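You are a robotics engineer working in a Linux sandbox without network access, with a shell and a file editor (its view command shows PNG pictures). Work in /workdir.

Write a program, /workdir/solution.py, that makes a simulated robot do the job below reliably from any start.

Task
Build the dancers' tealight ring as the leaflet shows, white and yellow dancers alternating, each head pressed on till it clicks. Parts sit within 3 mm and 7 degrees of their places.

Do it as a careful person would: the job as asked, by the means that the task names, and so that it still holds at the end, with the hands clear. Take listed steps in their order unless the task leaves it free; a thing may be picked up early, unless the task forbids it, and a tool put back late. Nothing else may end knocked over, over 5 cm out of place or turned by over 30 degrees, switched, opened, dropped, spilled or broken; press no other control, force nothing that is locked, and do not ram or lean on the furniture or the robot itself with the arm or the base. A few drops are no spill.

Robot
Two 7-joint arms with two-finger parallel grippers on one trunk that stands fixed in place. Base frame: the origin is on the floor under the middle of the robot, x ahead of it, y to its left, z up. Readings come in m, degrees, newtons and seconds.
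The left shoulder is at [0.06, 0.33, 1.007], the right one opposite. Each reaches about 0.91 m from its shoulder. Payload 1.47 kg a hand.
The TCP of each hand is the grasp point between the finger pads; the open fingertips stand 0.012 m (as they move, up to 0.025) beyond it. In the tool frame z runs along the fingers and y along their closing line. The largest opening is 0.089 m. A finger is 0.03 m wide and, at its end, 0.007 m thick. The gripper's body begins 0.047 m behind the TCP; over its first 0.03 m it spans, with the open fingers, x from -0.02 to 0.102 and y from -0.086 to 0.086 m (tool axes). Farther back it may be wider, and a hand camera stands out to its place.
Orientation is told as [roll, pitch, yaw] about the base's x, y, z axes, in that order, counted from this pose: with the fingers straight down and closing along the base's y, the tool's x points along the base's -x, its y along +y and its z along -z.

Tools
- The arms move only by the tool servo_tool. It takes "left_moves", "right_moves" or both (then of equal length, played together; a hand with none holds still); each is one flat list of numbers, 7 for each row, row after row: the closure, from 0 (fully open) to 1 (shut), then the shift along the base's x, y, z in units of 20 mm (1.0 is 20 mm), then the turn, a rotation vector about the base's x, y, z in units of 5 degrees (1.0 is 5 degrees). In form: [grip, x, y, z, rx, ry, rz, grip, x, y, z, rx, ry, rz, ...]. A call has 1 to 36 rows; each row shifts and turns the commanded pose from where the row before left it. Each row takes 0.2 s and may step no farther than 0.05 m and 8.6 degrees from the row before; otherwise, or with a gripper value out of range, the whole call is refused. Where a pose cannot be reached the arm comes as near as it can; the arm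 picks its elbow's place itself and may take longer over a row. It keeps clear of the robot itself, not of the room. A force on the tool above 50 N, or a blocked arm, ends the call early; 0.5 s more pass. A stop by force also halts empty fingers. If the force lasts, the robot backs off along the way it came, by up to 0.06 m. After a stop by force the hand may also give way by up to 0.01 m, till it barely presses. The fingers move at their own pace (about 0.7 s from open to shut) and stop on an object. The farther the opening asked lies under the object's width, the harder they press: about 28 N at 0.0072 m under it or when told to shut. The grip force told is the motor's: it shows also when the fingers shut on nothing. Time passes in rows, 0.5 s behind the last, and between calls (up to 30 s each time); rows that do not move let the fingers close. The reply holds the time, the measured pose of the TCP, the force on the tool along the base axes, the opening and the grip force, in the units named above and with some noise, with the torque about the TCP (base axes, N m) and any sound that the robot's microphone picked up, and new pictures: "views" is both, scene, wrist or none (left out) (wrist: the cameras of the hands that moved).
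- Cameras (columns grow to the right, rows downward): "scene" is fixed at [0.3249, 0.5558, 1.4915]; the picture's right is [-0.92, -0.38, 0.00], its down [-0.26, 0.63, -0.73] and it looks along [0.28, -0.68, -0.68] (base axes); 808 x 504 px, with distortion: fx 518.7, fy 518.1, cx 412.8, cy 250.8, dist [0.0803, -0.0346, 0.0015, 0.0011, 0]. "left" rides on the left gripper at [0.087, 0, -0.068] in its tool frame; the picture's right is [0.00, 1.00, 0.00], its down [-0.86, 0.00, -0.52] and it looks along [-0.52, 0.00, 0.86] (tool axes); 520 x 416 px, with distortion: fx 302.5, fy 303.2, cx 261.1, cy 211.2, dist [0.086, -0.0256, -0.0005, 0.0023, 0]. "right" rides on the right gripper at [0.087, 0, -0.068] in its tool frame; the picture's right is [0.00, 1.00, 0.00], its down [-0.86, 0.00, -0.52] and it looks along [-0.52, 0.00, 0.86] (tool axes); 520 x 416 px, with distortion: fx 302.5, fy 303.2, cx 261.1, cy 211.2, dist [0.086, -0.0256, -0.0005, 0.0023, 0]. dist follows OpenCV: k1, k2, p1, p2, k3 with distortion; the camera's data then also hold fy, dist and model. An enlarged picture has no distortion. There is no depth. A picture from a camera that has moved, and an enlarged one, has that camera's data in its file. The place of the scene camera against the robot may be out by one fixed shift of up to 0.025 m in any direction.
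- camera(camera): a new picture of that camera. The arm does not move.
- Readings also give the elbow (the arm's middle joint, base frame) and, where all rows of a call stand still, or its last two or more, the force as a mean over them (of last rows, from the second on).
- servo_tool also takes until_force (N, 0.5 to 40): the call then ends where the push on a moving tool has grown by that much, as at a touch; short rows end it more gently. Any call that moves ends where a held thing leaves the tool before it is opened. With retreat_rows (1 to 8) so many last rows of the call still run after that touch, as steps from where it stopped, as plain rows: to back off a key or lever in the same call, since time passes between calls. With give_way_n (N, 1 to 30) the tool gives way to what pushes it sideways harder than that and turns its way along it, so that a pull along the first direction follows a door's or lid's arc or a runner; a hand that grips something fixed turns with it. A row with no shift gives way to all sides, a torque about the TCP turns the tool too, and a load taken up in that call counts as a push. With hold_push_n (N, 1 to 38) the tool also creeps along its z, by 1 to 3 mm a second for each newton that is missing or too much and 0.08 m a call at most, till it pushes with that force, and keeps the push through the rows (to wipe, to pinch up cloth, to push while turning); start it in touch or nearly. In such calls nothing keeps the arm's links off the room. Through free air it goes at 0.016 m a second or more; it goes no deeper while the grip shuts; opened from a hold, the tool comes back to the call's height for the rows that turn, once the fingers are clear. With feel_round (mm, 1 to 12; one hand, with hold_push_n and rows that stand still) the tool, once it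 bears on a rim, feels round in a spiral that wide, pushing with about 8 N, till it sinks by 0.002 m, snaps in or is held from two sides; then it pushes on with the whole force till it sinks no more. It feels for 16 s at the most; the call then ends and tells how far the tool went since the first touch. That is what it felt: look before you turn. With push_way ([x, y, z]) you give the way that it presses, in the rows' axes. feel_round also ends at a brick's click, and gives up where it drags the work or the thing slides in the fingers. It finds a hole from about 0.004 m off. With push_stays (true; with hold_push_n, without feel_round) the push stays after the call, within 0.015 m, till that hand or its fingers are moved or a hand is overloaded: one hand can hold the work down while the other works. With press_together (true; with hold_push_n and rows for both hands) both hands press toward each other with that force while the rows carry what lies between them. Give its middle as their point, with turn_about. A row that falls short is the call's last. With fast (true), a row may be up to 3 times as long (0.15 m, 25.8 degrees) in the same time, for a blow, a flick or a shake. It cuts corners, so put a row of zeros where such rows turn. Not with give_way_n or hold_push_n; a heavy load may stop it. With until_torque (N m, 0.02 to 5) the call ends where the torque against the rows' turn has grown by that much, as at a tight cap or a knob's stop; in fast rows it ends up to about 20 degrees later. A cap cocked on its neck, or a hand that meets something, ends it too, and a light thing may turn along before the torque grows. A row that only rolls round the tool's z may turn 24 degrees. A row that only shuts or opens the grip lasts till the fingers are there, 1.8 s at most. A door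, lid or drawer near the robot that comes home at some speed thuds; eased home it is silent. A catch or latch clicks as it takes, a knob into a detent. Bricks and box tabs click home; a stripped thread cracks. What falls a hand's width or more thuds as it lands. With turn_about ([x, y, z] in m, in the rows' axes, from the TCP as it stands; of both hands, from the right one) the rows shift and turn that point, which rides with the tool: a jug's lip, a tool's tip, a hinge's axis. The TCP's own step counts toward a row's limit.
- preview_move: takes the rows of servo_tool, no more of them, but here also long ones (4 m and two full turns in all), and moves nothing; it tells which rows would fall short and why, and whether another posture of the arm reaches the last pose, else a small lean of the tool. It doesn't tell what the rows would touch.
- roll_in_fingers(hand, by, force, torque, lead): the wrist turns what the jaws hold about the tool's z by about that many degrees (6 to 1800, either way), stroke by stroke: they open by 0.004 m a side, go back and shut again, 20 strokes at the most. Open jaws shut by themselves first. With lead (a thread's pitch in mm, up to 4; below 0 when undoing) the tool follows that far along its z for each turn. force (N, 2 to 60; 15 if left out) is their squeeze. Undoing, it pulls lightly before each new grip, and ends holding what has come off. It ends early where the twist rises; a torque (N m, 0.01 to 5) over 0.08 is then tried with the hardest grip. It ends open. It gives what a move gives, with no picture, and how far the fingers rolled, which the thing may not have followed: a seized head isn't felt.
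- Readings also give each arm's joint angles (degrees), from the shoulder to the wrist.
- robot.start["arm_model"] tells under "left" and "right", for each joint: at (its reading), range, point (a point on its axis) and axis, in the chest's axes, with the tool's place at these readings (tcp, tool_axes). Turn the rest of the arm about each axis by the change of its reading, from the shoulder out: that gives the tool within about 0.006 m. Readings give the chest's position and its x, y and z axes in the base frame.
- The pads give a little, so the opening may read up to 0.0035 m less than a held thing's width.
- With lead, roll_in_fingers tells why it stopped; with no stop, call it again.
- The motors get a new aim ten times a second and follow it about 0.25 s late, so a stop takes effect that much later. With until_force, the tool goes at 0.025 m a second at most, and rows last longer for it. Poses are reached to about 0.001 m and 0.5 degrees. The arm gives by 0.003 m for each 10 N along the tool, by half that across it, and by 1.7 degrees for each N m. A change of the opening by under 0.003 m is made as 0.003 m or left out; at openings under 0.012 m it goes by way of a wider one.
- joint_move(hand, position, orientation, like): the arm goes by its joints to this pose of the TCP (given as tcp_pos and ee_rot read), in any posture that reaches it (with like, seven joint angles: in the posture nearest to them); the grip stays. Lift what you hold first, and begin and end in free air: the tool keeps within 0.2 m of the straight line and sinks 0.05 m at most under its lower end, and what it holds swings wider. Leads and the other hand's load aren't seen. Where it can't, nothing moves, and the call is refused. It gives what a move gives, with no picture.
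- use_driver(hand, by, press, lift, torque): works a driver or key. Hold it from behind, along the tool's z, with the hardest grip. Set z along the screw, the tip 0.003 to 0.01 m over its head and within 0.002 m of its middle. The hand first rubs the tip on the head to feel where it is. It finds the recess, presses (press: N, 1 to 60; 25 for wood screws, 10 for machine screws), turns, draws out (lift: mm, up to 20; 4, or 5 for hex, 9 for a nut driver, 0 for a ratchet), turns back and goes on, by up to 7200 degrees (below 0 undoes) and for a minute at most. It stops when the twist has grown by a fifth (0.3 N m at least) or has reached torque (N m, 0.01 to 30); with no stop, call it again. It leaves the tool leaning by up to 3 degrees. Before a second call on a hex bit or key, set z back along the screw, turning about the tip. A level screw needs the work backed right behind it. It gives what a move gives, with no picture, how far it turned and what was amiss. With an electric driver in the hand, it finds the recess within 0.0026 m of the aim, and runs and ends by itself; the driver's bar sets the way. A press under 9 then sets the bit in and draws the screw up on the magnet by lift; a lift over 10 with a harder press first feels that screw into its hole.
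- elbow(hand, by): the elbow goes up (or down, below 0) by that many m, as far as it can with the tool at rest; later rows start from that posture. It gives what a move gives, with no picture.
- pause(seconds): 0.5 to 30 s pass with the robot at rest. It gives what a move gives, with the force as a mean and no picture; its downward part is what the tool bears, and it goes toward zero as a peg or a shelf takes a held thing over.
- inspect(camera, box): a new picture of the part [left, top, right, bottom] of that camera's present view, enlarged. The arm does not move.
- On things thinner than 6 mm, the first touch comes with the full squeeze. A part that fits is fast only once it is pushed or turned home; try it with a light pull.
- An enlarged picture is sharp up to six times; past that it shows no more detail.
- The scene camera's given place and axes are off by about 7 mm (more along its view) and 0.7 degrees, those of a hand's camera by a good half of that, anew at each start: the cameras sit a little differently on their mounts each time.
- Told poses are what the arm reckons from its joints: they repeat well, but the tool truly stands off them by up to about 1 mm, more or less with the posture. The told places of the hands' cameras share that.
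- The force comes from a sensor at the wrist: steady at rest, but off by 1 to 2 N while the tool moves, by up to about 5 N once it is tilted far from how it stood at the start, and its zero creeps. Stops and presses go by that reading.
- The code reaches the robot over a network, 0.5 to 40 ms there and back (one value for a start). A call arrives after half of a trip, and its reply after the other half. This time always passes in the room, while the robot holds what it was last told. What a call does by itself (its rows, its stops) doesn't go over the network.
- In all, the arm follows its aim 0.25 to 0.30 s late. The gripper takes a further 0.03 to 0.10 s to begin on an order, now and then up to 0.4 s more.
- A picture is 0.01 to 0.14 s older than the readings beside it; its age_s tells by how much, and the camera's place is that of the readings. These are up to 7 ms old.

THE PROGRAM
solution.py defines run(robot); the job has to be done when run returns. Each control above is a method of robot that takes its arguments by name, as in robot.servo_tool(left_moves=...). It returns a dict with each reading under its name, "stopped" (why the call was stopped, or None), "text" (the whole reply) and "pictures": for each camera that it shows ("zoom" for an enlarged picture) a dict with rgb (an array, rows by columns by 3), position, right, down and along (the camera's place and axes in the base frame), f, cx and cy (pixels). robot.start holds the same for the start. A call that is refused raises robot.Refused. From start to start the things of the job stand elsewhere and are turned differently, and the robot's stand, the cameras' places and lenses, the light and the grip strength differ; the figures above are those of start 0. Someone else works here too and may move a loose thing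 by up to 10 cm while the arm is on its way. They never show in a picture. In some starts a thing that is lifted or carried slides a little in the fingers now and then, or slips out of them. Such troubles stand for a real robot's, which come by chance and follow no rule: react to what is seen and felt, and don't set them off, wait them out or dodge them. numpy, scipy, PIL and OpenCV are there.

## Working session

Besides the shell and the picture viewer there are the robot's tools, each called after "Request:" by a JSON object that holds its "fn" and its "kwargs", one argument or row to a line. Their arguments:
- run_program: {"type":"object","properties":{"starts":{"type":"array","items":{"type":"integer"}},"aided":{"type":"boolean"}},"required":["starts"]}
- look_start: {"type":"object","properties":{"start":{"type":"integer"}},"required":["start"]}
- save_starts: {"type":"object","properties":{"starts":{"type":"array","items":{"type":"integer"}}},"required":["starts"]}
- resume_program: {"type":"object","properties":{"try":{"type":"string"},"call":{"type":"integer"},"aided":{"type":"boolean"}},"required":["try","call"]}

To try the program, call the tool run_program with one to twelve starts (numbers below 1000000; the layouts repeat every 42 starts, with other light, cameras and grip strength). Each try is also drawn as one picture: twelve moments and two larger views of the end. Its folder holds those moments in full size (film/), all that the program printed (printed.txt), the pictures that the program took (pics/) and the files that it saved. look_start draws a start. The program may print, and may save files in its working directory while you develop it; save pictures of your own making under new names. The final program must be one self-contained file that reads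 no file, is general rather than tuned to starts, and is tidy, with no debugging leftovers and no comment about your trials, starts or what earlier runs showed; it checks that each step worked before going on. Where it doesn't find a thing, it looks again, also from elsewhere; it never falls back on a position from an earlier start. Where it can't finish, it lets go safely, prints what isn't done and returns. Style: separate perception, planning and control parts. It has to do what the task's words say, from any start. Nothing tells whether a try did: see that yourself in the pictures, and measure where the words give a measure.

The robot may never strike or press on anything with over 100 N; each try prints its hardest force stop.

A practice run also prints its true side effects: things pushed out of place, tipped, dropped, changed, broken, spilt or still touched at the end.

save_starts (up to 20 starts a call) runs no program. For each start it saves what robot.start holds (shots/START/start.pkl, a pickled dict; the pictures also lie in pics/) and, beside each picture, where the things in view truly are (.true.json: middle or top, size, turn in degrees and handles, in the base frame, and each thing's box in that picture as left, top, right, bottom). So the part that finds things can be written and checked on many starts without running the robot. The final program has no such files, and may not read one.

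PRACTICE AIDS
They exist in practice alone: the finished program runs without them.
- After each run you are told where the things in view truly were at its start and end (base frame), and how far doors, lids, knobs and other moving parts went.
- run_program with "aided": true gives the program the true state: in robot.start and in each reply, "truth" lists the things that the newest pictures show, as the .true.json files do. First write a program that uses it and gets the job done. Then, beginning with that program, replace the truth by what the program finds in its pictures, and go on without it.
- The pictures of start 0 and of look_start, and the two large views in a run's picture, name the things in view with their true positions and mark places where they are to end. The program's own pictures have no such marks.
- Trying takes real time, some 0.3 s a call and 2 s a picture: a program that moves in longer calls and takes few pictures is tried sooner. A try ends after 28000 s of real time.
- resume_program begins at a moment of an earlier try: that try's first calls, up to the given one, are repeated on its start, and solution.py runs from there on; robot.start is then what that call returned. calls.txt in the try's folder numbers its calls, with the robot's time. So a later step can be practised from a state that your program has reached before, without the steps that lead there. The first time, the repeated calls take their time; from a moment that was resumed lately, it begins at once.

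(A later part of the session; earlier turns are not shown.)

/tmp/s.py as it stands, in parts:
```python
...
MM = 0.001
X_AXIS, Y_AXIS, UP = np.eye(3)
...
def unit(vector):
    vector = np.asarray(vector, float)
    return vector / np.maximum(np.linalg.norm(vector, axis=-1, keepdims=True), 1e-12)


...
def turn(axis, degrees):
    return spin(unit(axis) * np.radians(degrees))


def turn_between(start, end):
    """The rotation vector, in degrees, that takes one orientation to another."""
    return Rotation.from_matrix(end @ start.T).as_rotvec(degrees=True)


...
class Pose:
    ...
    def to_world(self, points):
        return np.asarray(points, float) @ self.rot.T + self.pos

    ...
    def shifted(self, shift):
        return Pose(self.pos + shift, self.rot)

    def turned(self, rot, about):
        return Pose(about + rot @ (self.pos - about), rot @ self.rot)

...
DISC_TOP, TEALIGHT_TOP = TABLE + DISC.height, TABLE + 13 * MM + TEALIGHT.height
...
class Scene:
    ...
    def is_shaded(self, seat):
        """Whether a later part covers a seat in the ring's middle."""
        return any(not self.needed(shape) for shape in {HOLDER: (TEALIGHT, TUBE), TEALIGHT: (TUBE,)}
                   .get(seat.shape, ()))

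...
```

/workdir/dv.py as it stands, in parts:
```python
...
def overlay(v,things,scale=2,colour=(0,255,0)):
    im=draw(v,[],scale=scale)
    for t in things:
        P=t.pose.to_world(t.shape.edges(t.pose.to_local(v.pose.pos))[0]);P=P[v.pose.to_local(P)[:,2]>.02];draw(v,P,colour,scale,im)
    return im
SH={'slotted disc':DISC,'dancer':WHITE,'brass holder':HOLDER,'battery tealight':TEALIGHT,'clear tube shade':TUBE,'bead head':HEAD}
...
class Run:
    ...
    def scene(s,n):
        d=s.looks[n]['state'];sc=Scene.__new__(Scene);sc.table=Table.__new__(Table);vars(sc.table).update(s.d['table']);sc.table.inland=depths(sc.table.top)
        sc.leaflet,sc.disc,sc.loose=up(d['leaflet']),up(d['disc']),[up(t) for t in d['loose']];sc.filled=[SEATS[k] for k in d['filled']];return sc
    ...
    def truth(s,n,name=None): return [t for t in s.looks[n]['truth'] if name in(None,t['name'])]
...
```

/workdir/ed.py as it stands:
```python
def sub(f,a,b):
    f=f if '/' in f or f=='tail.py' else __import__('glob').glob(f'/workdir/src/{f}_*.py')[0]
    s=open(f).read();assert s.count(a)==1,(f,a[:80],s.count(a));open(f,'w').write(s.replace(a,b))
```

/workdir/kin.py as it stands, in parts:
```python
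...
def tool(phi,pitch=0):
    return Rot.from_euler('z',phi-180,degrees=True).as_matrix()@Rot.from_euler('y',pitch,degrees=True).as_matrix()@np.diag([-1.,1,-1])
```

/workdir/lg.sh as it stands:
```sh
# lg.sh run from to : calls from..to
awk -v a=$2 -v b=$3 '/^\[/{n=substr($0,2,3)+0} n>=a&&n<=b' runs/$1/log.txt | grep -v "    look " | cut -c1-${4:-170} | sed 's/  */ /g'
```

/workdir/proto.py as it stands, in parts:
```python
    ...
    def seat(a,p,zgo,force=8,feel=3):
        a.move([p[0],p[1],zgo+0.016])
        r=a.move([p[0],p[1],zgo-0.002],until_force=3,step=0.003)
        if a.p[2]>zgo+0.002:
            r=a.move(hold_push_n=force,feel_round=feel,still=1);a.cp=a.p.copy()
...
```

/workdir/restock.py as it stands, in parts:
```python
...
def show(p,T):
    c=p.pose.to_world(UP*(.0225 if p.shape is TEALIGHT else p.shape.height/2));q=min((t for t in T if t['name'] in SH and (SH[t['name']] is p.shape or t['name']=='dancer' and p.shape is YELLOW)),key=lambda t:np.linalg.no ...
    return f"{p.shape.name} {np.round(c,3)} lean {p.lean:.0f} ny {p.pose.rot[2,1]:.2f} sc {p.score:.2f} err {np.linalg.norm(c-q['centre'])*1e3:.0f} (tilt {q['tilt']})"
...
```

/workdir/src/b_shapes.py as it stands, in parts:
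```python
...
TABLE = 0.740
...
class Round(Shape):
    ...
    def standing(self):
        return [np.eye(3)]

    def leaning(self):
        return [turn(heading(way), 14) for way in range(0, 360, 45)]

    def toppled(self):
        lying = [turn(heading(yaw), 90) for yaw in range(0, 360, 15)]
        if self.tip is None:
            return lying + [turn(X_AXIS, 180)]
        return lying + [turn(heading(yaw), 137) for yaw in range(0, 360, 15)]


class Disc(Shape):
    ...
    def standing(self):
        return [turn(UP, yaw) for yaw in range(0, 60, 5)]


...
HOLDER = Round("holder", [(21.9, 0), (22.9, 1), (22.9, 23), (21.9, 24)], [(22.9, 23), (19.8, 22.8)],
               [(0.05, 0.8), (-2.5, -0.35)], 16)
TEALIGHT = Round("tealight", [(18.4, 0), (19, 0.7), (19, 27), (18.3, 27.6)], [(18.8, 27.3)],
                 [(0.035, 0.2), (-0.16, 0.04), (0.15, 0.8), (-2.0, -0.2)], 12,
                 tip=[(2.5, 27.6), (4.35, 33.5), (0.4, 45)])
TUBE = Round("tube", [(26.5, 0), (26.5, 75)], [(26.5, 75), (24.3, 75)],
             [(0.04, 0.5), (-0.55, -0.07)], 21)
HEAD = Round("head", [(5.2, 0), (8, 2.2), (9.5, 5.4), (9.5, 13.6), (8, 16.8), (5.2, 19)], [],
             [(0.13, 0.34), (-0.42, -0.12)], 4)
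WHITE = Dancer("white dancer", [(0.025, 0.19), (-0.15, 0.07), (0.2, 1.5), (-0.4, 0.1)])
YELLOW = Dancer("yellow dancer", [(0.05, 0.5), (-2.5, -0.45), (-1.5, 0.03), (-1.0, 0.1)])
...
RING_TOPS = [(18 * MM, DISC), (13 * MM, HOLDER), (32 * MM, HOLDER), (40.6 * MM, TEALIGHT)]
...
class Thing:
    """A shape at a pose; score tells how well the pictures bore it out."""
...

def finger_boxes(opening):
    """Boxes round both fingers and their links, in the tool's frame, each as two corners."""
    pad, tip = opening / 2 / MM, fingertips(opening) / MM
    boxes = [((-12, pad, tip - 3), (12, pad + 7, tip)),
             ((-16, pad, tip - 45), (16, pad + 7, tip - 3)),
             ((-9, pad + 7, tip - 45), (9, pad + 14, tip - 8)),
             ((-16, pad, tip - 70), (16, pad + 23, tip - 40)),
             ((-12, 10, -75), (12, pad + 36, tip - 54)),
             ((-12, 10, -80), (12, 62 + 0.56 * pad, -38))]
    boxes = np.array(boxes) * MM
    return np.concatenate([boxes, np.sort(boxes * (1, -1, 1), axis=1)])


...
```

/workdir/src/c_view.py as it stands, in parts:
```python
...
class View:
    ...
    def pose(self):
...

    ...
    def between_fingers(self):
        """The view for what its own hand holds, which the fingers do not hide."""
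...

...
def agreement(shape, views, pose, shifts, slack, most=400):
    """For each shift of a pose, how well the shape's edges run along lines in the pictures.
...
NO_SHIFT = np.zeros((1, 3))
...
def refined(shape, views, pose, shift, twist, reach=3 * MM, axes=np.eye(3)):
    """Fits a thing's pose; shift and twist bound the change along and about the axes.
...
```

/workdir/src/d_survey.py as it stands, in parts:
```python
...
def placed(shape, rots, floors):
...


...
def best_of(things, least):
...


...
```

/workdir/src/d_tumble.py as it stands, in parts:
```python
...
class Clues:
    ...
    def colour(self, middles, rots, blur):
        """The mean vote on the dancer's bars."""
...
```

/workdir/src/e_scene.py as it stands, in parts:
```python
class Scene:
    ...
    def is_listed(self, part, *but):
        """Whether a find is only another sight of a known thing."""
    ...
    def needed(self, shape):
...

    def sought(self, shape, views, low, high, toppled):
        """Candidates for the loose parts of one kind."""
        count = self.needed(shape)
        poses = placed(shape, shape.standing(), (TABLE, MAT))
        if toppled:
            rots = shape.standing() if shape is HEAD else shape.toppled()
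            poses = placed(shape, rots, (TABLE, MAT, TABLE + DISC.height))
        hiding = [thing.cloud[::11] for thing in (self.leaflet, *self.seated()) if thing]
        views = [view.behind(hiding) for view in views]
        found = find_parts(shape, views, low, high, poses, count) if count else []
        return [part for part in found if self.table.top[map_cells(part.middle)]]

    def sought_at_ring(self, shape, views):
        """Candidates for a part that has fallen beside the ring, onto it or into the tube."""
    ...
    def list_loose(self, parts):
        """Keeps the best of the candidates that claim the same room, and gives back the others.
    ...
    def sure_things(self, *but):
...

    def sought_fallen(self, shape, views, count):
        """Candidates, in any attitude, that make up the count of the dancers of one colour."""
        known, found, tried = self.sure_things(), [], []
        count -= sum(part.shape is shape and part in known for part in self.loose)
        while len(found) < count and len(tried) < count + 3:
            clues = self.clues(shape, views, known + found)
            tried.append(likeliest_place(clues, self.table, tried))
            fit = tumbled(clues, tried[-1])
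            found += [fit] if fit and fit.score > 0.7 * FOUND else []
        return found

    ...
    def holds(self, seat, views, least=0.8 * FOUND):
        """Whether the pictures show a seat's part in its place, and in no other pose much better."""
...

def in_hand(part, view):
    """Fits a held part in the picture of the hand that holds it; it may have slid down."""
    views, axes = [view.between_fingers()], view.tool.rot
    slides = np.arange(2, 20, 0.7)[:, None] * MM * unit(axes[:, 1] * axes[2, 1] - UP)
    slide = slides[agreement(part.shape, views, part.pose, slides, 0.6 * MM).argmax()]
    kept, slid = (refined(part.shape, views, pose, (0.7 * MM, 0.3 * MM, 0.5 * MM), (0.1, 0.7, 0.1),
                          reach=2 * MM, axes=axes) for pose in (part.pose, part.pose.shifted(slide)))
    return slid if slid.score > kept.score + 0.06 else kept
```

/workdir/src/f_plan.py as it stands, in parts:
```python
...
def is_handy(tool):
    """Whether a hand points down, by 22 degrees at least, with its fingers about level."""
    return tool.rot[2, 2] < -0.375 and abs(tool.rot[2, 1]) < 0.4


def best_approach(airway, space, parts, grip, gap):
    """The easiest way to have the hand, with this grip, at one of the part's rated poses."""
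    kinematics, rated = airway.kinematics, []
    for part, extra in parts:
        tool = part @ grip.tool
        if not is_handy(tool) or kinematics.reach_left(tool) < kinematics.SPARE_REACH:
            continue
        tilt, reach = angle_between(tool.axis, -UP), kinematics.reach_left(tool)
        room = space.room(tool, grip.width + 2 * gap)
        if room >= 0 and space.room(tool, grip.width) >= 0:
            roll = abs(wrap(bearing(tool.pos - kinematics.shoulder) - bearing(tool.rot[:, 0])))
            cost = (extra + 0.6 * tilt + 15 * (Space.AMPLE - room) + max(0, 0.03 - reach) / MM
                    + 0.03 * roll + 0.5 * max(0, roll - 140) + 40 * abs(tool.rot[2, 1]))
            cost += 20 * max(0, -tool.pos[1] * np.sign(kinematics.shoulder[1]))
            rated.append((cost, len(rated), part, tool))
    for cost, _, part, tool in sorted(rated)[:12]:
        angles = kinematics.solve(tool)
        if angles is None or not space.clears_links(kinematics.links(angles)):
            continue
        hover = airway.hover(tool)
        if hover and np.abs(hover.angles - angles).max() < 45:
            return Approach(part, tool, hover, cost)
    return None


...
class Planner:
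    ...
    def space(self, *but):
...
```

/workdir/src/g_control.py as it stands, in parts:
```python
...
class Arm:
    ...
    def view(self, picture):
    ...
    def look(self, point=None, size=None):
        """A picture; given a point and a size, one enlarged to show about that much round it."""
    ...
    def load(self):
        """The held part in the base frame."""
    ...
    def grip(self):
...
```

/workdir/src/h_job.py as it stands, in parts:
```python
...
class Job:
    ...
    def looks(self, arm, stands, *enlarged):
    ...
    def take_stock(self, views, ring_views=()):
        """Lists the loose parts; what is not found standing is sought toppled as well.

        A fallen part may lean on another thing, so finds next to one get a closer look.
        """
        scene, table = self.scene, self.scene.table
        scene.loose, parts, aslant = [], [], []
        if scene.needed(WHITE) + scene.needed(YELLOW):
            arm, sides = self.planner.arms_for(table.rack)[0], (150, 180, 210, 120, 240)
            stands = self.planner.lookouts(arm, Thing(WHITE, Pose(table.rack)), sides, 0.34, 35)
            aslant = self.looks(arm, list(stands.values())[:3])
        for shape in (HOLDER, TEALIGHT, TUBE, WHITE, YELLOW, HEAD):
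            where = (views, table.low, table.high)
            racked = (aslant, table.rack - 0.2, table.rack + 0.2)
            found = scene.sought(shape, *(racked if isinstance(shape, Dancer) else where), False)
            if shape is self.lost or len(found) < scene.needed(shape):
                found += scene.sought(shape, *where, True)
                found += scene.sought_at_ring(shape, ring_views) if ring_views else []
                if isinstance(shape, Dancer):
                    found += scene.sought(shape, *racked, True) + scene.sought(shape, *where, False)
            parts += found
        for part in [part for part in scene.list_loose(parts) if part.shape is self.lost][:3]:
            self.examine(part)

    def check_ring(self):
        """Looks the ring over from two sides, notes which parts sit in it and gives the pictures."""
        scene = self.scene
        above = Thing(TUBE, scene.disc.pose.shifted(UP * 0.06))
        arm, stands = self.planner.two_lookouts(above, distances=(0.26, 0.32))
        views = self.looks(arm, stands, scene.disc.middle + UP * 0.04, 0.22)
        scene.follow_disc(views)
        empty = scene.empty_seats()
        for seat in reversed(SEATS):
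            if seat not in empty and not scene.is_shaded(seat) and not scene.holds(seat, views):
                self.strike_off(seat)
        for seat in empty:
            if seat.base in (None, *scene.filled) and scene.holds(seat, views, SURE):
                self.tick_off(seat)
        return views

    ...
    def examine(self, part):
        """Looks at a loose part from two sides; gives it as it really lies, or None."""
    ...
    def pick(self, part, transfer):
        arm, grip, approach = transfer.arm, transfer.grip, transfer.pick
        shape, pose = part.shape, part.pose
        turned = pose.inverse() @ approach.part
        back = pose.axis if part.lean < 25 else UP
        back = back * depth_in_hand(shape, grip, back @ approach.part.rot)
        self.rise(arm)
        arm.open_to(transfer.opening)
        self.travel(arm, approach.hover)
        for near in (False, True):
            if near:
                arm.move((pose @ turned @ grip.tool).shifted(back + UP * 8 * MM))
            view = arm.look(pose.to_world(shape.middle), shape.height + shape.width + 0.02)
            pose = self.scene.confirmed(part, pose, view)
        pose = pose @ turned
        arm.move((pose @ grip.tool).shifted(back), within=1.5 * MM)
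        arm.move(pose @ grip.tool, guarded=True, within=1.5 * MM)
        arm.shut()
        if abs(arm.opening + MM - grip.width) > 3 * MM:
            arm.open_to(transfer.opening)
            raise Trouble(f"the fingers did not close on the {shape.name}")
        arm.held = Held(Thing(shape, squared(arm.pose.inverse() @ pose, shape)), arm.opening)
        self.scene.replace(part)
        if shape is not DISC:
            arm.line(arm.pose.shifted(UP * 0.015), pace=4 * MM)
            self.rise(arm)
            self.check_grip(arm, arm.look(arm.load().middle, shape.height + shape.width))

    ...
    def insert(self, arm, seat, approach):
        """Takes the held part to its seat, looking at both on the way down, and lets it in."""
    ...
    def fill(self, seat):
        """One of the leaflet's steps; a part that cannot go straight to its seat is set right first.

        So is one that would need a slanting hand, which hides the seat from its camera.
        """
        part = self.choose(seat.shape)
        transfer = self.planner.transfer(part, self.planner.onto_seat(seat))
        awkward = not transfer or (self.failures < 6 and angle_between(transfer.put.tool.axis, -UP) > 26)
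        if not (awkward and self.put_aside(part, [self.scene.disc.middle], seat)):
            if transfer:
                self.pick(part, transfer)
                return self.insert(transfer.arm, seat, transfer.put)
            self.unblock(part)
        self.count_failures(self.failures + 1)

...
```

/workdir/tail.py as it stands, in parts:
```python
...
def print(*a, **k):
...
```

```bash
cd /workdir && python - <<'E'
from ed import sub
sub('e','''        rots = shape.standing() if shape is HEAD else shape.toppled()
        poses = placed(shape, rots, (TABLE, DISC_TOP))
        poses += placed(shape, shape.standing() + shape.leaning() * (shape is not HEAD), [TEALIGHT_TOP])
''','''        rots = shape.standing() + ([] if shape is HEAD else shape.leaning() + shape.toppled())
        poses = placed(shape, rots, [TABLE] + [TABLE + top for top, _ in RING_TOPS])
''')
sub('h','''            if seat not in empty and not scene.is_shaded(seat) and not scene.holds(seat, views):''',
'''            if seat not in empty and seat.shape not in (HOLDER, TEALIGHT) and not scene.holds(seat, views):''')
sub('h','''        """Looks the ring over from two sides, notes which parts sit in it and gives the pictures."""''',
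'''        """Looks the ring over from two sides, notes which parts sit in it and gives the pictures.

        The holder and the tealight lie too deep to be knocked out, or to be seen well later on.
        """''')
sub('h','''        """Lists the loose parts; what is not found standing is sought toppled as well.

        A fallen part may lean on another thing, so finds next to one get a closer look.
        """''','''        """Lists the loose parts; what is not found standing is sought toppled as well.

        Fallen dancers, and fallen parts next to another thing, get a closer look at once.
        """''')
sub('h','''        for shape in (HOLDER, TEALIGHT, TUBE, WHITE, YELLOW, HEAD):
            where = (views, table.low, table.high)
            racked = (aslant, table.rack - 0.2, table.rack + 0.2)
            found = scene.sought(shape, *(racked if isinstance(shape, Dancer) else where), False)
            if shape is self.lost or len(found) < scene.needed(shape):
                found += scene.sought(shape, *where, True)
                found += scene.sought_at_ring(shape, ring_views) if ring_views else []
                if isinstance(shape, Dancer):
                    found += scene.sought(shape, *racked, True) + scene.sought(shape, *where, False)
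            parts += found
        for part in [part for part in scene.list_loose(parts) if part.shape is self.lost][:3]:
            self.examine(part)
''','''        for shape in (WHITE, YELLOW):
            parts += scene.sought(shape, aslant, table.rack - 0.2, table.rack + 0.2)
        for shape in (HOLDER, TEALIGHT, TUBE, HEAD):
            found = scene.sought(shape, views, table.low, table.high)
            if shape is self.lost or len(found) < scene.needed(shape):
                found += scene.sought(shape, views, table.low, table.high, toppled=True)
                found += scene.sought_at_ring(shape, ring_views) if ring_views else []
            parts += found
        doubtful = [part for part in scene.list_loose(parts) if part.shape is self.lost][:3]
        for shape in (WHITE, YELLOW):
            doubtful += scene.sought_fallen(shape, [*views, *ring_views, *aslant], spare=shape is self.lost)
        for part in doubtful:
            if not scene.is_listed(part):
                self.examine(part)
''')
sub('e','''    def sought(self, shape, views, low, high, toppled):''','''    def sought(self, shape, views, low, high, toppled=False):''')
sub('e','''    def sought_fallen(self, shape, views, count):
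        """Candidates, in any attitude, that make up the count of the dancers of one colour."""
        known, found, tried = self.sure_things(), [], []
        count -= sum(part.shape is shape and part in known for part in self.loose)
        while len(found) < count and len(tried) < count + 3:
''','''    def sought_fallen(self, shape, views, spare):
        """Candidates, in any attitude, that make up the count of one colour's dancers, or one more."""
        known, found, tried = self.sure_things(), [], []
        count = self.needed(shape) + spare - sum(part.shape is shape for part in self.loose if part in known)
        while self.needed(shape) and len(found) < count and len(tried) < count + 2:
''')
sub('h','''self.failures < 6 and''','''self.failures < 10 and''')
sub('f','''    """Whether a hand points down, by 22 degrees at least, with its fingers about level."""
    return tool.rot[2, 2] < -0.375 and abs(tool.rot[2, 1]) < 0.4
''','''    """Whether a hand points down, by 22 degrees at least, with neither finger far above the other."""
    return tool.rot[2, 2] < -0.375 and abs(tool.rot[2, 1]) < 0.72


def way_out(tool):
    """The steepest direction in which the fingers can leave what lies between them."""
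    return unit(UP - tool.rot[:, 1] * tool.rot[2, 1])
''')
sub('f','''        room = space.room(tool, grip.width + 2 * gap)
        if room >= 0 and space.room(tool, grip.width) >= 0:
''','''        room, cant = space.room(tool, grip.width + 2 * gap), abs(tool.rot[2, 1])
        for distance in (0.012, 0.025, 0.04) if cant > 0.1 and room >= 0 else ():
            room = min(room, space.room(tool.shifted(way_out(tool) * distance), grip.width + 2 * gap))
        if room >= 0 and space.room(tool, grip.width) >= 0:
''')
sub('f','''+ 40 * abs(tool.rot[2, 1]))''','''+ 40 * cant + 200 * max(0, cant - 0.4))''')
sub('h','''        back = pose.axis if part.lean < 25 else UP
''','''        back = pose.axis if part.lean < 25 and isinstance(shape, Round) else way_out(approach.tool)
''')
sub('e','''    slides = np.arange(2, 20, 0.7)[:, None] * MM * unit(axes[:, 1] * axes[2, 1] - UP)
''','''    slides = np.arange(2, 20, 0.7)[:, None] * MM * -way_out(view.tool)
''')
E
grep -n "def way_out" -A3 src/f_plan.py; cat t_un.py
```

```text
274:def way_out(tool):
275-    """The steepest direction in which the fingers can leave what lies between them."""
276-    return unit(UP - tool.rot[:, 1] * tool.rot[2, 1])
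277-
from restock import *
def after_examine(name,n):
    R=Run(name);k=min(m for m in R.looks if m>n);job=job_at(R,k);return R,job,job.scene.loose[-1]
cases=[after_examine('023_start%d'%s,n) for s,n in ((84,306),(88,238),(86,447),(86,499),(90,146))]
for s in ('023_start93','023_start94','023_start100'):
    R,job,V,ring,asl,g=last_stock(s);job.scene.loose=[up(t) for t in pickle.load(open(f'/tmp/loose_{s}.pkl','rb'))]
    cases+=[(R,job,p) for p in job.scene.loose if p.shape is job.lost and p.score>.5]
for R,job,p in cases:
    sc,P=job.scene,job.planner;seat=[s for s in sc.empty_seats() if s.shape is p.shape][0];t0=time.time()
    print(R.dir[-8:],p.shape.name,np.round(p.middle,3),'lean %.0f roll %.0f'%(p.lean,np.degrees(np.arcsin(p.pose.rot[2,0]))))
    t=P.transfer(p,P.onto_seat(seat))
    if t: print('   direct',trs(t))
    a=P.aside(p,[sc.disc.middle],seat);print('   aside',trs(a),f'{time.time()-t0:.0f}s');t0=time.time()
    d=P.dragging(p,P.space(p));print('   drag',d and (d[0].hand,ap(d[1]),np.round(d[2].middle-p.middle,3)),f'{time.time()-t0:.0f}s')
```

```bash
cd /workdir && python - <<'E'
from ed import sub
sub('f','''def way_out(tool):
    """The steepest direction in which the fingers can leave what lies between them."""
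    return unit(UP - tool.rot[:, 1] * tool.rot[2, 1])


''','')
sub('b','''def finger_boxes(opening):''','''def way_out(tool):
    """The steepest direction in which the fingers can leave what lies between them."""
    return unit(UP - tool.rot[:, 1] * tool.rot[2, 1])


def finger_boxes(opening):''')
sub('h','''        back = pose.axis if part.lean < 25 and isinstance(shape, Round) else way_out(approach.tool)
''','''        back = way_out(approach.tool)
''')
s=open('src/e_scene.py').read();i=s.index('def in_hand(')
s=s[:i]+'''def in_hand(part, view):
    """Fits a held part in the picture of the hand that holds it; it may have slid down or swung."""
    shape, views, tool = part.shape, [view.between_fingers()], view.tool
    slides = np.arange(0, 20, 0.7)[:, None] * MM * -way_out(tool)
    pads, rated = tool.to_world(UP * 0.018), []
    for swing in (0,) if shape is HEAD else range(-24, 25, 3):
        pose = part.pose.turned(turn(tool.rot[:, 1], swing), pads)
        scores = agreement(shape, views, pose, slides, 0.6 * MM) - 0.004 * abs(swing)
        rated.append(Thing(shape, pose.shifted(slides[scores.argmax()]), scores.max()))
    kept, moved = (refined(shape, views, start.pose, (0.7 * MM, 0.3 * MM, 0.5 * MM), (0.1, 0.7, 0.1),
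                           reach=2 * MM, axes=tool.rot) for start in (part, best_of(rated, -1)))
    return moved if moved.score > kept.score + 0.06 else kept
'''
open('src/e_scene.py','w').write(s)
E
cat > t_hand.py <<'E'
from restock import *
import re
names=sorted(os.path.basename(d) for d in glob.glob('runs/02[3-6]_*')+glob.glob('runs/018_*') if os.path.exists(d+'/rec.pkl'))
tot=0
for name in names[int(sys.argv[1])::2]:
    R=Run(name);L={int(m[1]):m[0] for m in re.finditer(r'\[ *(\d+) +[\d.]+\] in_hand.*',open(R.dir+'/log.txt').read())}
    for n,line in L.items():
        if n not in R.looks: continue
        p=R.load(n);v=R.view(n);f=in_hand(p,v);tot+=1
        tw=np.linalg.norm(turn_between(p.pose.rot,f.pose.rot));sh=(f.middle-p.middle)@v.tool.rot*1e3
        old=float(re.search(r'sc ([-\d.]+)',line)[1])
        if tw>2 or np.linalg.norm(sh)>2.5 or abs(old-f.score)>.03:
            T=R.truth(n);print(name[1:3],name[9:],n,f'swing {tw:.1f} shift {np.round(sh,1)} old {old:.2f}',re.search(r'change.*\]',line)[0],show(f,T) if any(t['name'] in SH for t in T) else (f.shape.name,round(f.score,2)),flush=True)
print(tot)
E
(python t_hand.py 0 > o1.txt 2>&1 & python t_hand.py 1 > o2.txt 2>&1; wait); cat o1.txt o2.txt | sed 's/\[0\.[0-9. -]*\] lean/lean/' | cut -c1-170
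```

```text
23 85 134 swing 0.1 shift [-4.7 -0.1  3.2] old 0.92 change [-4.7 -0.1  3.2] holder [ 0.375 -0.102  0.867] lean 0 ny -0.00 sc 0.92 err 7 (tilt 0)
23 87 640 swing 0.2 shift [0.  0.6 3.4] old 0.67 change [0.2 0.6 3.3] yellow dancer [ 0.638 -0.035  0.901] lean 0 ny 0.00 sc 0.67 err 1 (tilt 0)
25 102 223 swing 0.2 shift [-0.4  0.2  6.4] old 0.70 change [-0.3  0.2  6.3] white dancer lean 0 ny -0.00 sc 0.71 err 1 (tilt 0)
25 102 316 swing 0.1 shift [0.1 0.3 0.1] old 0.64 change [-0.7  0.4  0.9] white dancer lean 1 ny 0.01 sc 0.58 err 1 (tilt 1)
25 102 459 swing 0.1 shift [-0.1 -0.3  0.4] old 0.47 change [ 0.  -0.3  0.1] yellow dancer lean 0 ny 0.00 sc 0.57 err 1 (tilt 0)
25 128 190 swing 0.1 shift [-0.1  0.1  5.1] old 0.57 change [-0.   0.1  5. ] tealight lean 1 ny -0.00 sc 0.57 err 3 (tilt 0)
25 130 242 swing 0.2 shift [-0.4 -0.4 -0.1] old 0.68 change [-0.8 -0.4  1.5] white dancer lean 0 ny 0.00 sc 0.59 err 0 (tilt 0)
25 134 116 swing 0.9 shift [0.1 0.3 4.3] old 0.77 change [0.7 0.3 4.2] tube [ 0.632 -0.127  0.894] lean 1 ny -0.00 sc 0.78 err 1 (tilt 1)
26 21 65 swing 0.0 shift [ 0.3 -0.2  5.4] old 0.81 change [ 0.3 -0.2  5.4] ('holder', 0.81)
26 23 446 swing 0.0 shift [0.6 0.  7.1] old 0.18 change [0.6 0.  7. ] ('head', 0.19)
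26 27 288 swing 0.1 shift [-0.2 -0.1  3.5] old 0.59 change [-0.2 -0.1  3.5] ('yellow dancer', 0.59)
26 27 313 swing 0.2 shift [-0.4 -0.2  5.6] old 0.65 change [-0.5 -0.2  5.6] ('yellow dancer', 0.65)
923
18 61 181 swing 0.1 shift [-0.1 -0.1  4.4] old 0.70 change [-0.2 -0.2  4.3] white dancer lean 0 ny -0.00 sc 0.70 err 1 (tilt 0)
23 92 219 swing 0.4 shift [ 0.2  0.1 -0.2] old 0.52 change [ 0.5 -0.3  2. ] holder lean 8 ny 0.11 sc 0.40 err 6 (tilt 0)
25 103 324 swing 0.2 shift [-0.3 -0.4  7. ] old 0.69 change [-0.4 -0.5  6.9] white dancer lean 0 ny 0.00 sc 0.69 err 1 (tilt 0)
25 127 216 swing 0.5 shift [ 0.8 -0.4  4.1] old 0.83 change [ 1.1 -0.4  4.1] tube lean 1 ny -0.00 sc 0.83 err 1 (tilt 1)
25 127 452 swing 2.1 shift [-1.   0.1  5.6] old 0.72 change [-0.1  0.1  5.5] yellow dancer lean 2 ny 0.00 sc 0.70 err 1 (tilt 0)
25 127 501 swing 0.0 shift [ 0.1 -0.2  4.1] old 0.67 change [ 0.1 -0.2  4.1] yellow dancer [ 0.538 -0.022  0.9  ] lean 0 ny -0.00 sc 0.67 err 1 (tilt 0)
25 129 225 swing 0.1 shift [-0.1 -0.1  4.9] old 0.72 change [ 0.  -0.2  4.8] white dancer lean 0 ny -0.00 sc 0.72 err 1 (tilt 0)
25 131 214 swing 0.4 shift [-7.8  0.2  3.8] old 0.93 change [-7.8  0.2  3.6] holder [ 0.391 -0.095  0.865] lean 180 ny 0.00 sc 0.93 err 9 (tilt 180)
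26 22 65 swing 0.7 shift [ 0.2 -0.4  5.5] old 0.76 change [ 0.4 -0.4  5.4] ('holder', 0.76)
26 24 145 swing 0.4 shift [0.4 0.1 2.9] old 0.70 change [0.1 0.1 2.9] ('white dancer', 0.71)
26 24 199 swing 0.4 shift [0.1 0.  5.6] old 0.71 change [-0.5  0.1  5.9] ('white dancer', 0.71)
26 24 271 swing 0.7 shift [-0.1 -0.3  6.3] old 0.60 change [-0.5 -0.4  6.2] ('yellow dancer', 0.6)
26 24 285 swing 6.3 shift [-3.9  0.7  0. ] old 0.37 change [ 0.2  0.7 -0.4] ('yellow dancer', 0.63)
26 24 287 swing 6.9 shift [-3.7 -0.2  0.3] old 0.39 change [-0.1 -0.1 -0.3] ('yellow dancer', 0.69)
26 24 295 swing 3.2 shift [-1.5 -0.1  0.8] old 0.43 change [-0.2 -0.   0.2] ('yellow dancer', 0.5)
26 28 142 swing 2.6 shift [-1. -0. -0.] old 0.54 change [ 0.  -0.1 -0.1] ('white dancer', 0.62)
767
```

```bash
cd /workdir && python - <<'E'
from ed import sub
sub('e','''    slides = np.arange(0, 20, 0.7)[:, None] * MM * -way_out(tool)
    pads, rated = tool.to_world(UP * 0.018), []
    for swing in (0,) if shape is HEAD else range(-24, 25, 3):
        pose = part.pose.turned(turn(tool.rot[:, 1], swing), pads)
        scores = agreement(shape, views, pose, slides, 0.6 * MM) - 0.004 * abs(swing)
        rated.append(Thing(shape, pose.shifted(slides[scores.argmax()]), scores.max()))
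    kept, moved = (refined(shape, views, start.pose, (0.7 * MM, 0.3 * MM, 0.5 * MM), (0.1, 0.7, 0.1),
                           reach=2 * MM, axes=tool.rot) for start in (part, best_of(rated, -1)))
    return moved if moved.score > kept.score + 0.06 else kept
''','''
    def fitted(swings, slides):
        shifts, rated = np.outer(slides, -way_out(tool) * MM), []
        for swing in swings:
            pose = part.pose.turned(turn(tool.rot[:, 1], swing), tool.to_world(UP * 0.018))
            scores = agreement(shape, views, pose, shifts, 0.6 * MM)
            rated.append(Thing(shape, pose.shifted(shifts[scores.argmax()]), scores.max()))
        return refined(shape, views, best_of(rated, -1).pose, (0.7 * MM, 0.3 * MM, 0.5 * MM), (0.1, 0.7, 0.1),
                       reach=2 * MM, axes=tool.rot)

    best = fitted([0], [0])
    for swings, least in (([0], 2), (range(-24, 25, 3), 0))[:1 if shape is HEAD else 2]:
        other = fitted(swings, np.arange(least, 20, 0.7))
        best = other if other.score > best.score + 0.06 else best
    return best
''')
E
bash lg.sh 026_start23 440 456 170 | grep -v "seen_at\|holds"; python v5.py 026_start23 444 446 448
```

```text
[440 641.9] . servo l 2r g0.56 d[ -0.8 -0.3 -36.5] {'until_force': 8} -> [ 0.342 -0.0163 0.7676] F [-0.2 -0.9 -0.1] w 0.0388 
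[441 643.3] . servo l 2r g1.00 d[0. 0. 0.] -> [ 0.3421 -0.0162 0.7676] F [-0.2 -0.9 -0.2] w 0.0188 
[442 644.9] . servo l 5r g1.00 d[ 0. 0. 18.8] -> [ 0.3418 -0.0162 0.783 ] F [-0.1 -0.6 -0.3] w 0.0188 
[443 646.7] . servo l 6r g1.00 d[ 0. 0. 127.1] -> [ 0.3421 -0.0158 0.8891] F [ 0. -0.7 -0.2] w 0.0188 
[444 646.7] in_hand head [ 0.3418 -0.0157 0.871 ] lean 0.3 yaw 133.2 sc 0.15 change [-0.1 0.1 -0.3] (0.1s)
[445 649.0] . joint l -> [0.4877 0.1795 0.8888] F [-0.1 -0.6 -0.2] w 0.0188 
[446 649.0] in_hand head [0.4881 0.1792 0.8637] lean 0.4 yaw 141.8 sc 0.18 change [0.6 0. 7. ] (0.0s)
[446 649.0] follow_disc disc [0.5249 0.1316 0.749 ] lean 0.0 yaw 7.1 sc 0.71 (0.2s)
[447 651.1] . servo l 2r g1.00 d[ 0.1 2.1 -6.3] -> [0.4879 0.1813 0.8866] F [-0.1 -0.6 0. ] w 0.0188 
[448 651.1] in_hand head [0.4882 0.1806 0.8614] lean 0.4 yaw 142.3 sc 0.19 change [0.3 0.2 0.1] (0.1s)
[448 651.1] follow_disc disc [0.5251 0.1318 0.749 ] lean 0.0 yaw 7.1 sc 0.72 (0.1s)
[449 652.8] . servo l 2r g1.00 d[ -0.2 -0.4 -28.7] {'until_force': 8} -> [0.4879 0.1811 0.8712] F [-0.1 -0.6 -0.2] w 0.0188 
[450 653.8] . servo l 2r g1.00 d[-0.2 -0. 2.1] {'until_force': 8} -> [0.4877 0.1809 0.8722] F [-0.1 -0.8 -0.1] w 0.0188 
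[451 657.0] . servo l 13r g1.00 d[0. 0. 0.] {'hold_push_n': 3} -> [0.4881 0.1806 0.8561] F [-0.1 -0.8 -0.1] w 0.0188 
[452 658.2] . servo l 2r g0.66 d[0. 0. 0.] -> [0.4881 0.1806 0.8561] F [-0.2 -0.8 -0.1] w 0.0295 
[453 659.2] . servo l 2r g0.66 d[ 0. 0. 40.] -> [0.4876 0.1811 0.8756] F [-0.2 -0.7 0.2] w 0.0295 
[454 660.2] . servo l 2r g0.66 d[ 0. 0. 20.7] -> [0.4877 0.1811 0.8858] F [-0.2 -0.5 -0.3] w 0.0295 
[455 660.2] ==== STEP filled 11 real 1014
[455 660.2] pressing left[[0.488 0.181 0.871] tilt 0 cam -38 c1] (0.0s)
[456 661.7] . servo l 2r g1.00 d[0. 0. 0.] -> [0.4877 0.1811 0.8858] F [-0.1 -0.7 -0.2] w 0.0 
```

View /workdir/pics/a.png

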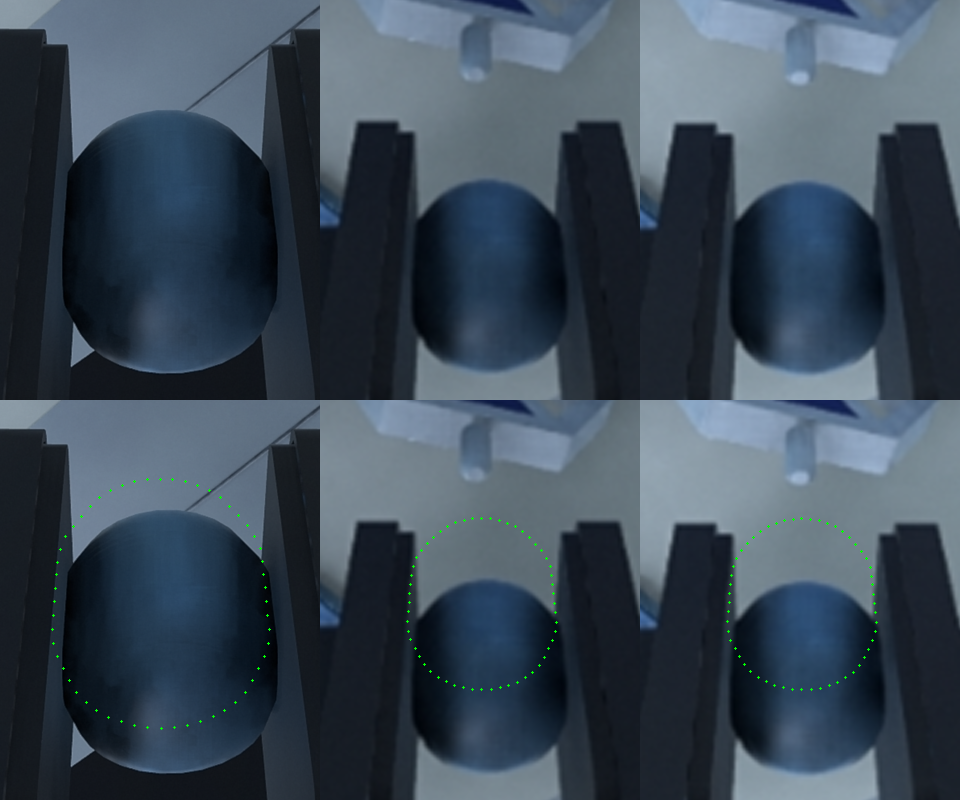

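```bash
cd /workdir && bash lg.sh 026_start23 428 441 170 | grep -v "seen_at\|holds"; cat > v6.py <<'E'
from restock import *
# v6.py RUN n... : looks with all loose parts and seated overlaid
R=Run(sys.argv[1]);ims=[]
for n in map(int,sys.argv[2:]):
    v=R.view(n);ns=sorted(R.looks);m=ns[min(ns.index(n)+1,len(ns)-1)];sc=R.scene(m)
    ims.append(cv2.resize(overlay(v,sc.loose,scale=1)[...,::-1],(440,352)))
while len(ims)%3 and len(ims)>3: ims.append(ims[0]*0)
cv2.imwrite('pics/a.png',np.vstack([np.hstack(ims[i:i+3]) for i in range(0,len(ims),3)]))
E
python - <<'E'
import os;os.chdir('/workdir')
import sys;sys.path.insert(0,'.')
from restock import *
R=Run('026_start23');print([(n,l['tag']) for n,l in R.looks.items() if 425<n<445])
E
```

```text
[428 626.8] . joint l -> [0.2699 0.5 1.13 ] F [ 0.2 -0.8 -0.2] w 0.0 
[429 628.8] . joint r -> [ 0.3788 -0.0316 0.8907] F [-0.5 -1.1 1. ] w 0.048 
[431 630.8] . joint r -> [0.3561 0.0202 0.8908] F [-0.6 -0.6 0.9] w 0.048 
[432 630.8] studied head [ 0.3426 -0.0156 0.7492] lean 0.0 yaw -1.7 sc 0.85 (0.8s)
[432 630.8] with_hole_known 0 [[], [(37, -0.05), (37, -0.01)]] (0.0s)
[432 630.8] transfer left grip [ 0. 0. 28.] pitch 0 open 0.039 [[ 0.343 -0.016 0.768] tilt 0 cam -47 c0] [[0.488 0.18 0.852] tilt 0 cam -38 c1] (0.1s)
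[433 633.1] . servo l 2r g0.56 d[0. 0. 0.] -> [0.2699 0.5 1.1298] F [-0.3 -0.5 -0.3] w 0.0388 
[434 634.9] . joint r -> [ 0.48 -0.3257 1.1303] F [-0.6 -0.4 0.8] w 0.048 
[435 637.6] . joint l -> [ 0.3426 -0.0157 0.8887] F [ 0.2 -0.8 0.2] w 0.0388 
[436 637.6] confirmed head [ 0.3418 -0.0156 0.7492] lean 0.0 yaw -1.7 sc 0.00 (0.1s)
[437 639.3] . servo l 5r g0.56 d[ -0.9 0.2 -118.7] -> [ 0.3415 -0.0155 0.7942] F [ 0.1 -1. 0. ] w 0.0388 
[438 639.3] confirmed head [ 0.3422 -0.016 0.7492] lean 0.0 yaw -1.7 sc 0.00 (0.1s)
[439 640.4] . servo l 2r g0.56 d[ 1.4 -0.9 -16.9] -> [ 0.3426 -0.0158 0.786 ] F [ 0. -0.8 -0.3] w 0.0388 
[440 641.9] . servo l 2r g0.56 d[ -0.8 -0.3 -36.5] {'until_force': 8} -> [ 0.342 -0.0163 0.7676] F [-0.2 -0.9 -0.1] w 0.0388 
[441 643.3] . servo l 2r g1.00 d[0. 0. 0.] -> [ 0.3421 -0.0162 0.7676] F [-0.2 -0.9 -0.2] w 0.0188 
[(430, 'examine'), (432, 'examine'), (436, 'pick'), (438, 'pick'), (444, 'pick')]
```

```bash
cd /workdir && python v6.py 026_start23 432 436 438
```

```text
(no output)
```

View /workdir/pics/a.png

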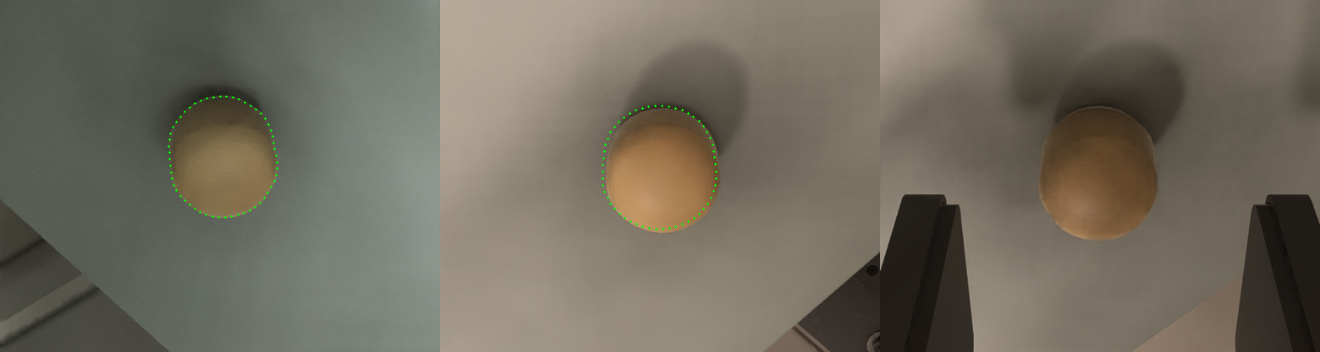

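```bash
cd /workdir && python - <<'E'
s=open('src/e_scene.py').read();i=s.index('def in_hand(')
s=s[:i]+'''def in_hand(part, view):
    """Fits a held part in the picture of the hand that holds it; it may have slid or swung."""
    shape, views, tool = part.shape, [view.between_fingers()], view.tool
    slides = np.outer(np.arange(-12, 20, 0.7) * MM, -way_out(tool))

    def fitted(swings, shifts):
        rated = []
        for swing in swings:
            pose = part.pose.turned(turn(tool.rot[:, 1], swing), tool.to_world(UP * 0.018))
            scores = agreement(shape, views, pose, shifts, 0.6 * MM)
            rated.append(Thing(shape, pose.shifted(shifts[scores.argmax()]), scores.max()))
        return refined(shape, views, best_of(rated, -1).pose, (0.7 * MM, 0.3 * MM, 0.5 * MM), (0.1, 0.7, 0.1),
                       reach=2 * MM, axes=tool.rot)

    best, slid = fitted([0], NO_SHIFT), fitted([0], slides[np.linalg.norm(slides, axis=1) > 2 * MM])
    for other in [slid] if shape is HEAD else [slid, fitted(range(-24, 25, 3), slides)]:
        best = other if other.score > best.score + 0.06 else best
    return best
'''
open('src/e_scene.py','w').write(s)
E
sed -i 's/if tw>2 or np.linalg.norm(sh)>2.5 or abs(old-f.score)>.03:/if tw>2 or abs(old-f.score)>.03 or f.score<.45:/' t_hand.py
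(python t_hand.py 0 > o1.txt 2>&1 & python t_hand.py 1 > o2.txt 2>&1; wait); cat o1.txt o2.txt | sed 's/\[ *0\.[0-9. -]*\] lean/lean/' | cut -c1-150
```

```text
18 42 233 swing 0.2 shift [-1.3 -0.1  2.1] old 0.53 change [-0.5 -0.1  0.2] yellow dancer lean 0 ny -0.00 sc 0.59 err 1 (tilt 0)
25 102 316 swing 0.1 shift [0.1 0.3 0.1] old 0.64 change [-0.7  0.4  0.9] white dancer lean 1 ny 0.01 sc 0.58 err 1 (tilt 1)
25 102 456 swing 0.2 shift [-0.4  0.6  0.5] old 0.60 change [-0.2  0.6 -0.1] yellow dancer lean 66 ny 0.00 sc 0.66 err 1 (tilt 66)
25 126 235 swing 11.6 shift [-3.8 -0.4 -4. ] old 0.58 change [ 0.1 -0.3  0.1] white dancer lean 12 ny -0.00 sc 0.66 err 5 (tilt 1)
25 128 267 swing 9.3 shift [-2.8  0.1 -2.9] old 0.65 change [0.5 0.1 0.3] white dancer lean 9 ny -0.00 sc 0.72 err 4 (tilt 0)
25 128 403 swing 2.7 shift [ 0.  -0.2  0.5] old 0.33 change [ 0.3 -0.2  0.2] white dancer lean 87 ny -1.00 sc 0.39 err 2 (tilt 87)
25 130 242 swing 0.2 shift [-0.4 -0.4 -0.1] old 0.68 change [-0.8 -0.4  1.5] white dancer lean 0 ny 0.00 sc 0.59 err 0 (tilt 0)
26 21 210 swing 0.2 shift [-0.1 -0.3 -0.2] old 0.42 change [-0.2 -0.2 -0.1] ('white dancer', 0.42)
26 23 335 swing 0.6 shift [-0.9  0.  -0.3] old 0.33 change [-0.7  0.1  0.1] ('yellow dancer', 0.33)
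26 23 444 swing 0.0 shift [-0.1  0.6 -4.5] old 0.15 change [-0.1  0.1 -0.3] ('head', 0.86)
26 23 446 swing 0.0 shift [ 0.1  0.6 -4.2] old 0.18 change [0.6 0.  7. ] ('head', 0.86)
26 23 448 swing 0.0 shift [ -0.    0.3 -11.9] old 0.19 change [0.3 0.2 0.1] ('head', 0.86)
923
18 59 361 swing 0.1 shift [-0.9  0.8 -2.4] old 0.43 change [-0.5  0.2 -0.3] head lean 180 ny -0.01 sc 0.55 err 2 (tilt 179)
18 61 259 swing 0.2 shift [-0.3 -0.  -0. ] old 0.44 change [-0.5 -0.  -0. ] yellow dancer lean 0 ny 0.00 sc 0.44 err 1 (tilt 0)
23 86 343 swing 11.4 shift [-3.8  0.1 -3.4] old 0.62 change [ 0.8  0.1 -0. ] white dancer lean 11 ny -0.00 sc 0.69 err 6 (tilt 0)
23 86 345 swing 11.9 shift [-3.7 -0.  -5.3] old 0.67 change [-0.6 -0.   0. ] white dancer lean 12 ny -0.00 sc 0.75 err 6 (tilt 1)
23 92 219 swing 0.4 shift [ 0.2  0.1 -0.2] old 0.52 change [ 0.5 -0.3  2. ] holder lean 8 ny 0.11 sc 0.40 err 6 (tilt 0)
23 92 453 swing 0.0 shift [-0.8 -0.   0.1] old 0.00 change [-0.8 -0.   0.1] holder lean 169 ny -0.10 sc 0.00 err 10 (tilt 0)
23 92 455 swing 0.4 shift [0.7 0.  0.1] old 0.23 change [0.8 0.  0.2] holder lean 89 ny -0.00 sc 0.23 err 9 (tilt 79)
23 92 476 swing 0.5 shift [0.5 0.6 0.4] old 0.00 change [0.6 0.6 0.4] holder lean 89 ny -0.00 sc 0.00 err 2 (tilt 90)
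23 92 479 swing 0.1 shift [-0.8  0.   0.2] old 0.00 change [-0.8  0.   0.2] holder lean 1 ny -0.00 sc 0.00 err 2 (tilt 1)
23 92 504 swing 0.3 shift [-0.6  0.1 -5.1] old 0.39 change [-0.2 -0.2 -0.2] holder lean 1 ny 0.00 sc 0.47 err 5 (tilt 1)
25 127 191 swing 2.5 shift [ 0.3 -0.3  0.3] old 0.65 change [ 0.6 -0.3  0.2] tealight lean 2 ny -0.00 sc 0.71 err 1 (tilt 0)
25 127 584 swing 0.0 shift [-1.  -0.2  2.1] old 0.69 change [ 0.1 -0.1  0.2] head lean 0 ny -0.00 sc 0.75 err 5 (tilt 0)
26 20 192 swing 12.2 shift [-4.1 -0.5 -3.4] old 0.58 change [ 0.  -0.4 -0.1] ('white dancer', 0.66)
26 22 192 swing 11.8 shift [-3.7  0.  -4.1] old 0.62 change [-0.4 -0.1 -0. ] ('white dancer', 0.74)
26 22 333 swing 0.0 shift [ 0.   0.5 -3.6] old 0.46 change [-0.6  0.4 -0.2] ('head', 0.9)
26 24 197 swing 1.7 shift [ 0.9 -0.3  0.4] old 0.51 change [ 0.6 -0.3 -0.1] ('white dancer', 0.6)
26 24 285 swing 6.7 shift [-3.2  0.7 -1.2] old 0.37 change [ 0.2  0.7 -0.4] ('yellow dancer', 0.59)
26 24 287 swing 6.9 shift [-3.6 -0.2  0.2] old 0.39 change [-0.1 -0.1 -0.3] ('yellow dancer', 0.69)
26 24 295 swing 11.8 shift [-6.  -0.1 -1.4] old 0.43 change [-0.2 -0.   0.2] ('yellow dancer', 0.57)
26 28 142 swing 11.0 shift [-4.3 -0.2 -4.2] old 0.54 change [ 0.  -0.1 -0.1] ('white dancer', 0.63)
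26 28 167 swing 9.0 shift [-3.2  0.1 -7.3] old 0.54 change [-0.1  0.2 -0.1] ('white dancer', 0.6)
767
```

```bash
cd /workdir && python - <<'E'
s=open('src/e_scene.py').read();i=s.index('def in_hand(')
s=s[:i]+'''def in_hand(part, view):
    """Fits a held part in the picture of the hand that holds it.

    It may have slid down or up or swung between the pads; each needs its lead in score to be believed.
    """
    shape, views, tool = part.shape, [view.between_fingers()], view.tool

    def fitted(swings, slides):
        shifts, rated = np.outer(slides, -way_out(tool) * MM), []
        for swing in swings:
            pose = part.pose.turned(turn(tool.rot[:, 1], swing), tool.to_world(UP * 0.018))
            scores = agreement(shape, views, pose, shifts, 0.6 * MM)
            rated.append(Thing(shape, pose.shifted(shifts[scores.argmax()]), scores.max()))
        return refined(shape, views, best_of(rated, -1).pose, (0.7 * MM, 0.3 * MM, 0.5 * MM), (0.1, 0.7, 0.1),
                       reach=2 * MM, axes=tool.rot)

    fits = [(fitted([0], [0]), 0), (fitted([0], np.arange(2, 20, 0.7)), 0.06),
            (fitted([0], np.arange(-12, -2, 0.7)), 0.15)]
    if shape is not HEAD:
        fits.append((fitted(range(-24, 25, 2), np.arange(-1, 2)), 0.15))
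    return max(fits, key=lambda entry: entry[0].score - entry[1])[0]
'''
open('src/e_scene.py','w').write(s)
E
(python t_hand.py 0 > o1.txt 2>&1 & python t_hand.py 1 > o2.txt 2>&1; wait); cat o1.txt o2.txt | sed 's/\[ *0\.[0-9. -]*\] lean/lean/' | cut -c1-150
```

```text
25 128 403 swing 0.0 shift [ 0.3 -0.2  0.1] old 0.33 change [ 0.3 -0.2  0.2] white dancer lean 90 ny -1.00 sc 0.33 err 2 (tilt 87)
26 21 210 swing 0.2 shift [-0.1 -0.3 -0.2] old 0.42 change [-0.2 -0.2 -0.1] ('white dancer', 0.42)
26 23 335 swing 0.6 shift [-0.9  0.  -0.3] old 0.33 change [-0.7  0.1  0.1] ('yellow dancer', 0.33)
26 23 444 swing 0.0 shift [-0.1  0.6 -4.5] old 0.15 change [-0.1  0.1 -0.3] ('head', 0.86)
26 23 446 swing 0.0 shift [ 0.1  0.6 -4.2] old 0.18 change [0.6 0.  7. ] ('head', 0.86)
26 23 448 swing 0.0 shift [ -0.    0.3 -11.9] old 0.19 change [0.3 0.2 0.1] ('head', 0.86)
923
18 59 361 swing 0.0 shift [-0.5  0.2 -0.3] old 0.43 change [-0.5  0.2 -0.3] head lean 180 ny -0.01 sc 0.43 err 3 (tilt 179)
18 61 259 swing 0.2 shift [-0.3 -0.  -0. ] old 0.44 change [-0.5 -0.  -0. ] yellow dancer lean 0 ny 0.00 sc 0.44 err 1 (tilt 0)
23 92 453 swing 0.0 shift [-0.8 -0.   0.1] old 0.00 change [-0.8 -0.   0.1] holder lean 169 ny -0.10 sc 0.00 err 10 (tilt 0)
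23 92 455 swing 0.4 shift [0.7 0.  0.1] old 0.23 change [0.8 0.  0.2] holder lean 89 ny -0.00 sc 0.23 err 9 (tilt 79)
23 92 476 swing 0.5 shift [0.5 0.6 0.4] old 0.00 change [0.6 0.6 0.4] holder lean 89 ny -0.00 sc 0.00 err 2 (tilt 90)
23 92 479 swing 0.1 shift [-0.8  0.   0.2] old 0.00 change [-0.8  0.   0.2] holder lean 1 ny -0.00 sc 0.00 err 2 (tilt 1)
23 92 504 swing 0.1 shift [-0.2 -0.2 -0.2] old 0.39 change [-0.2 -0.2 -0.2] holder lean 1 ny 0.00 sc 0.39 err 1 (tilt 1)
26 22 333 swing 0.0 shift [ 0.   0.5 -3.6] old 0.46 change [-0.6  0.4 -0.2] ('head', 0.9)
26 24 285 swing 6.6 shift [-3.5  0.7 -0.8] old 0.37 change [ 0.2  0.7 -0.4] ('yellow dancer', 0.6)
26 24 287 swing 7.2 shift [-3.8 -0.2  0.3] old 0.39 change [-0.1 -0.1 -0.3] ('yellow dancer', 0.7)
26 24 295 swing 12.4 shift [-5.9 -0.1 -1.3] old 0.43 change [-0.2 -0.   0.2] ('yellow dancer', 0.62)
767
```

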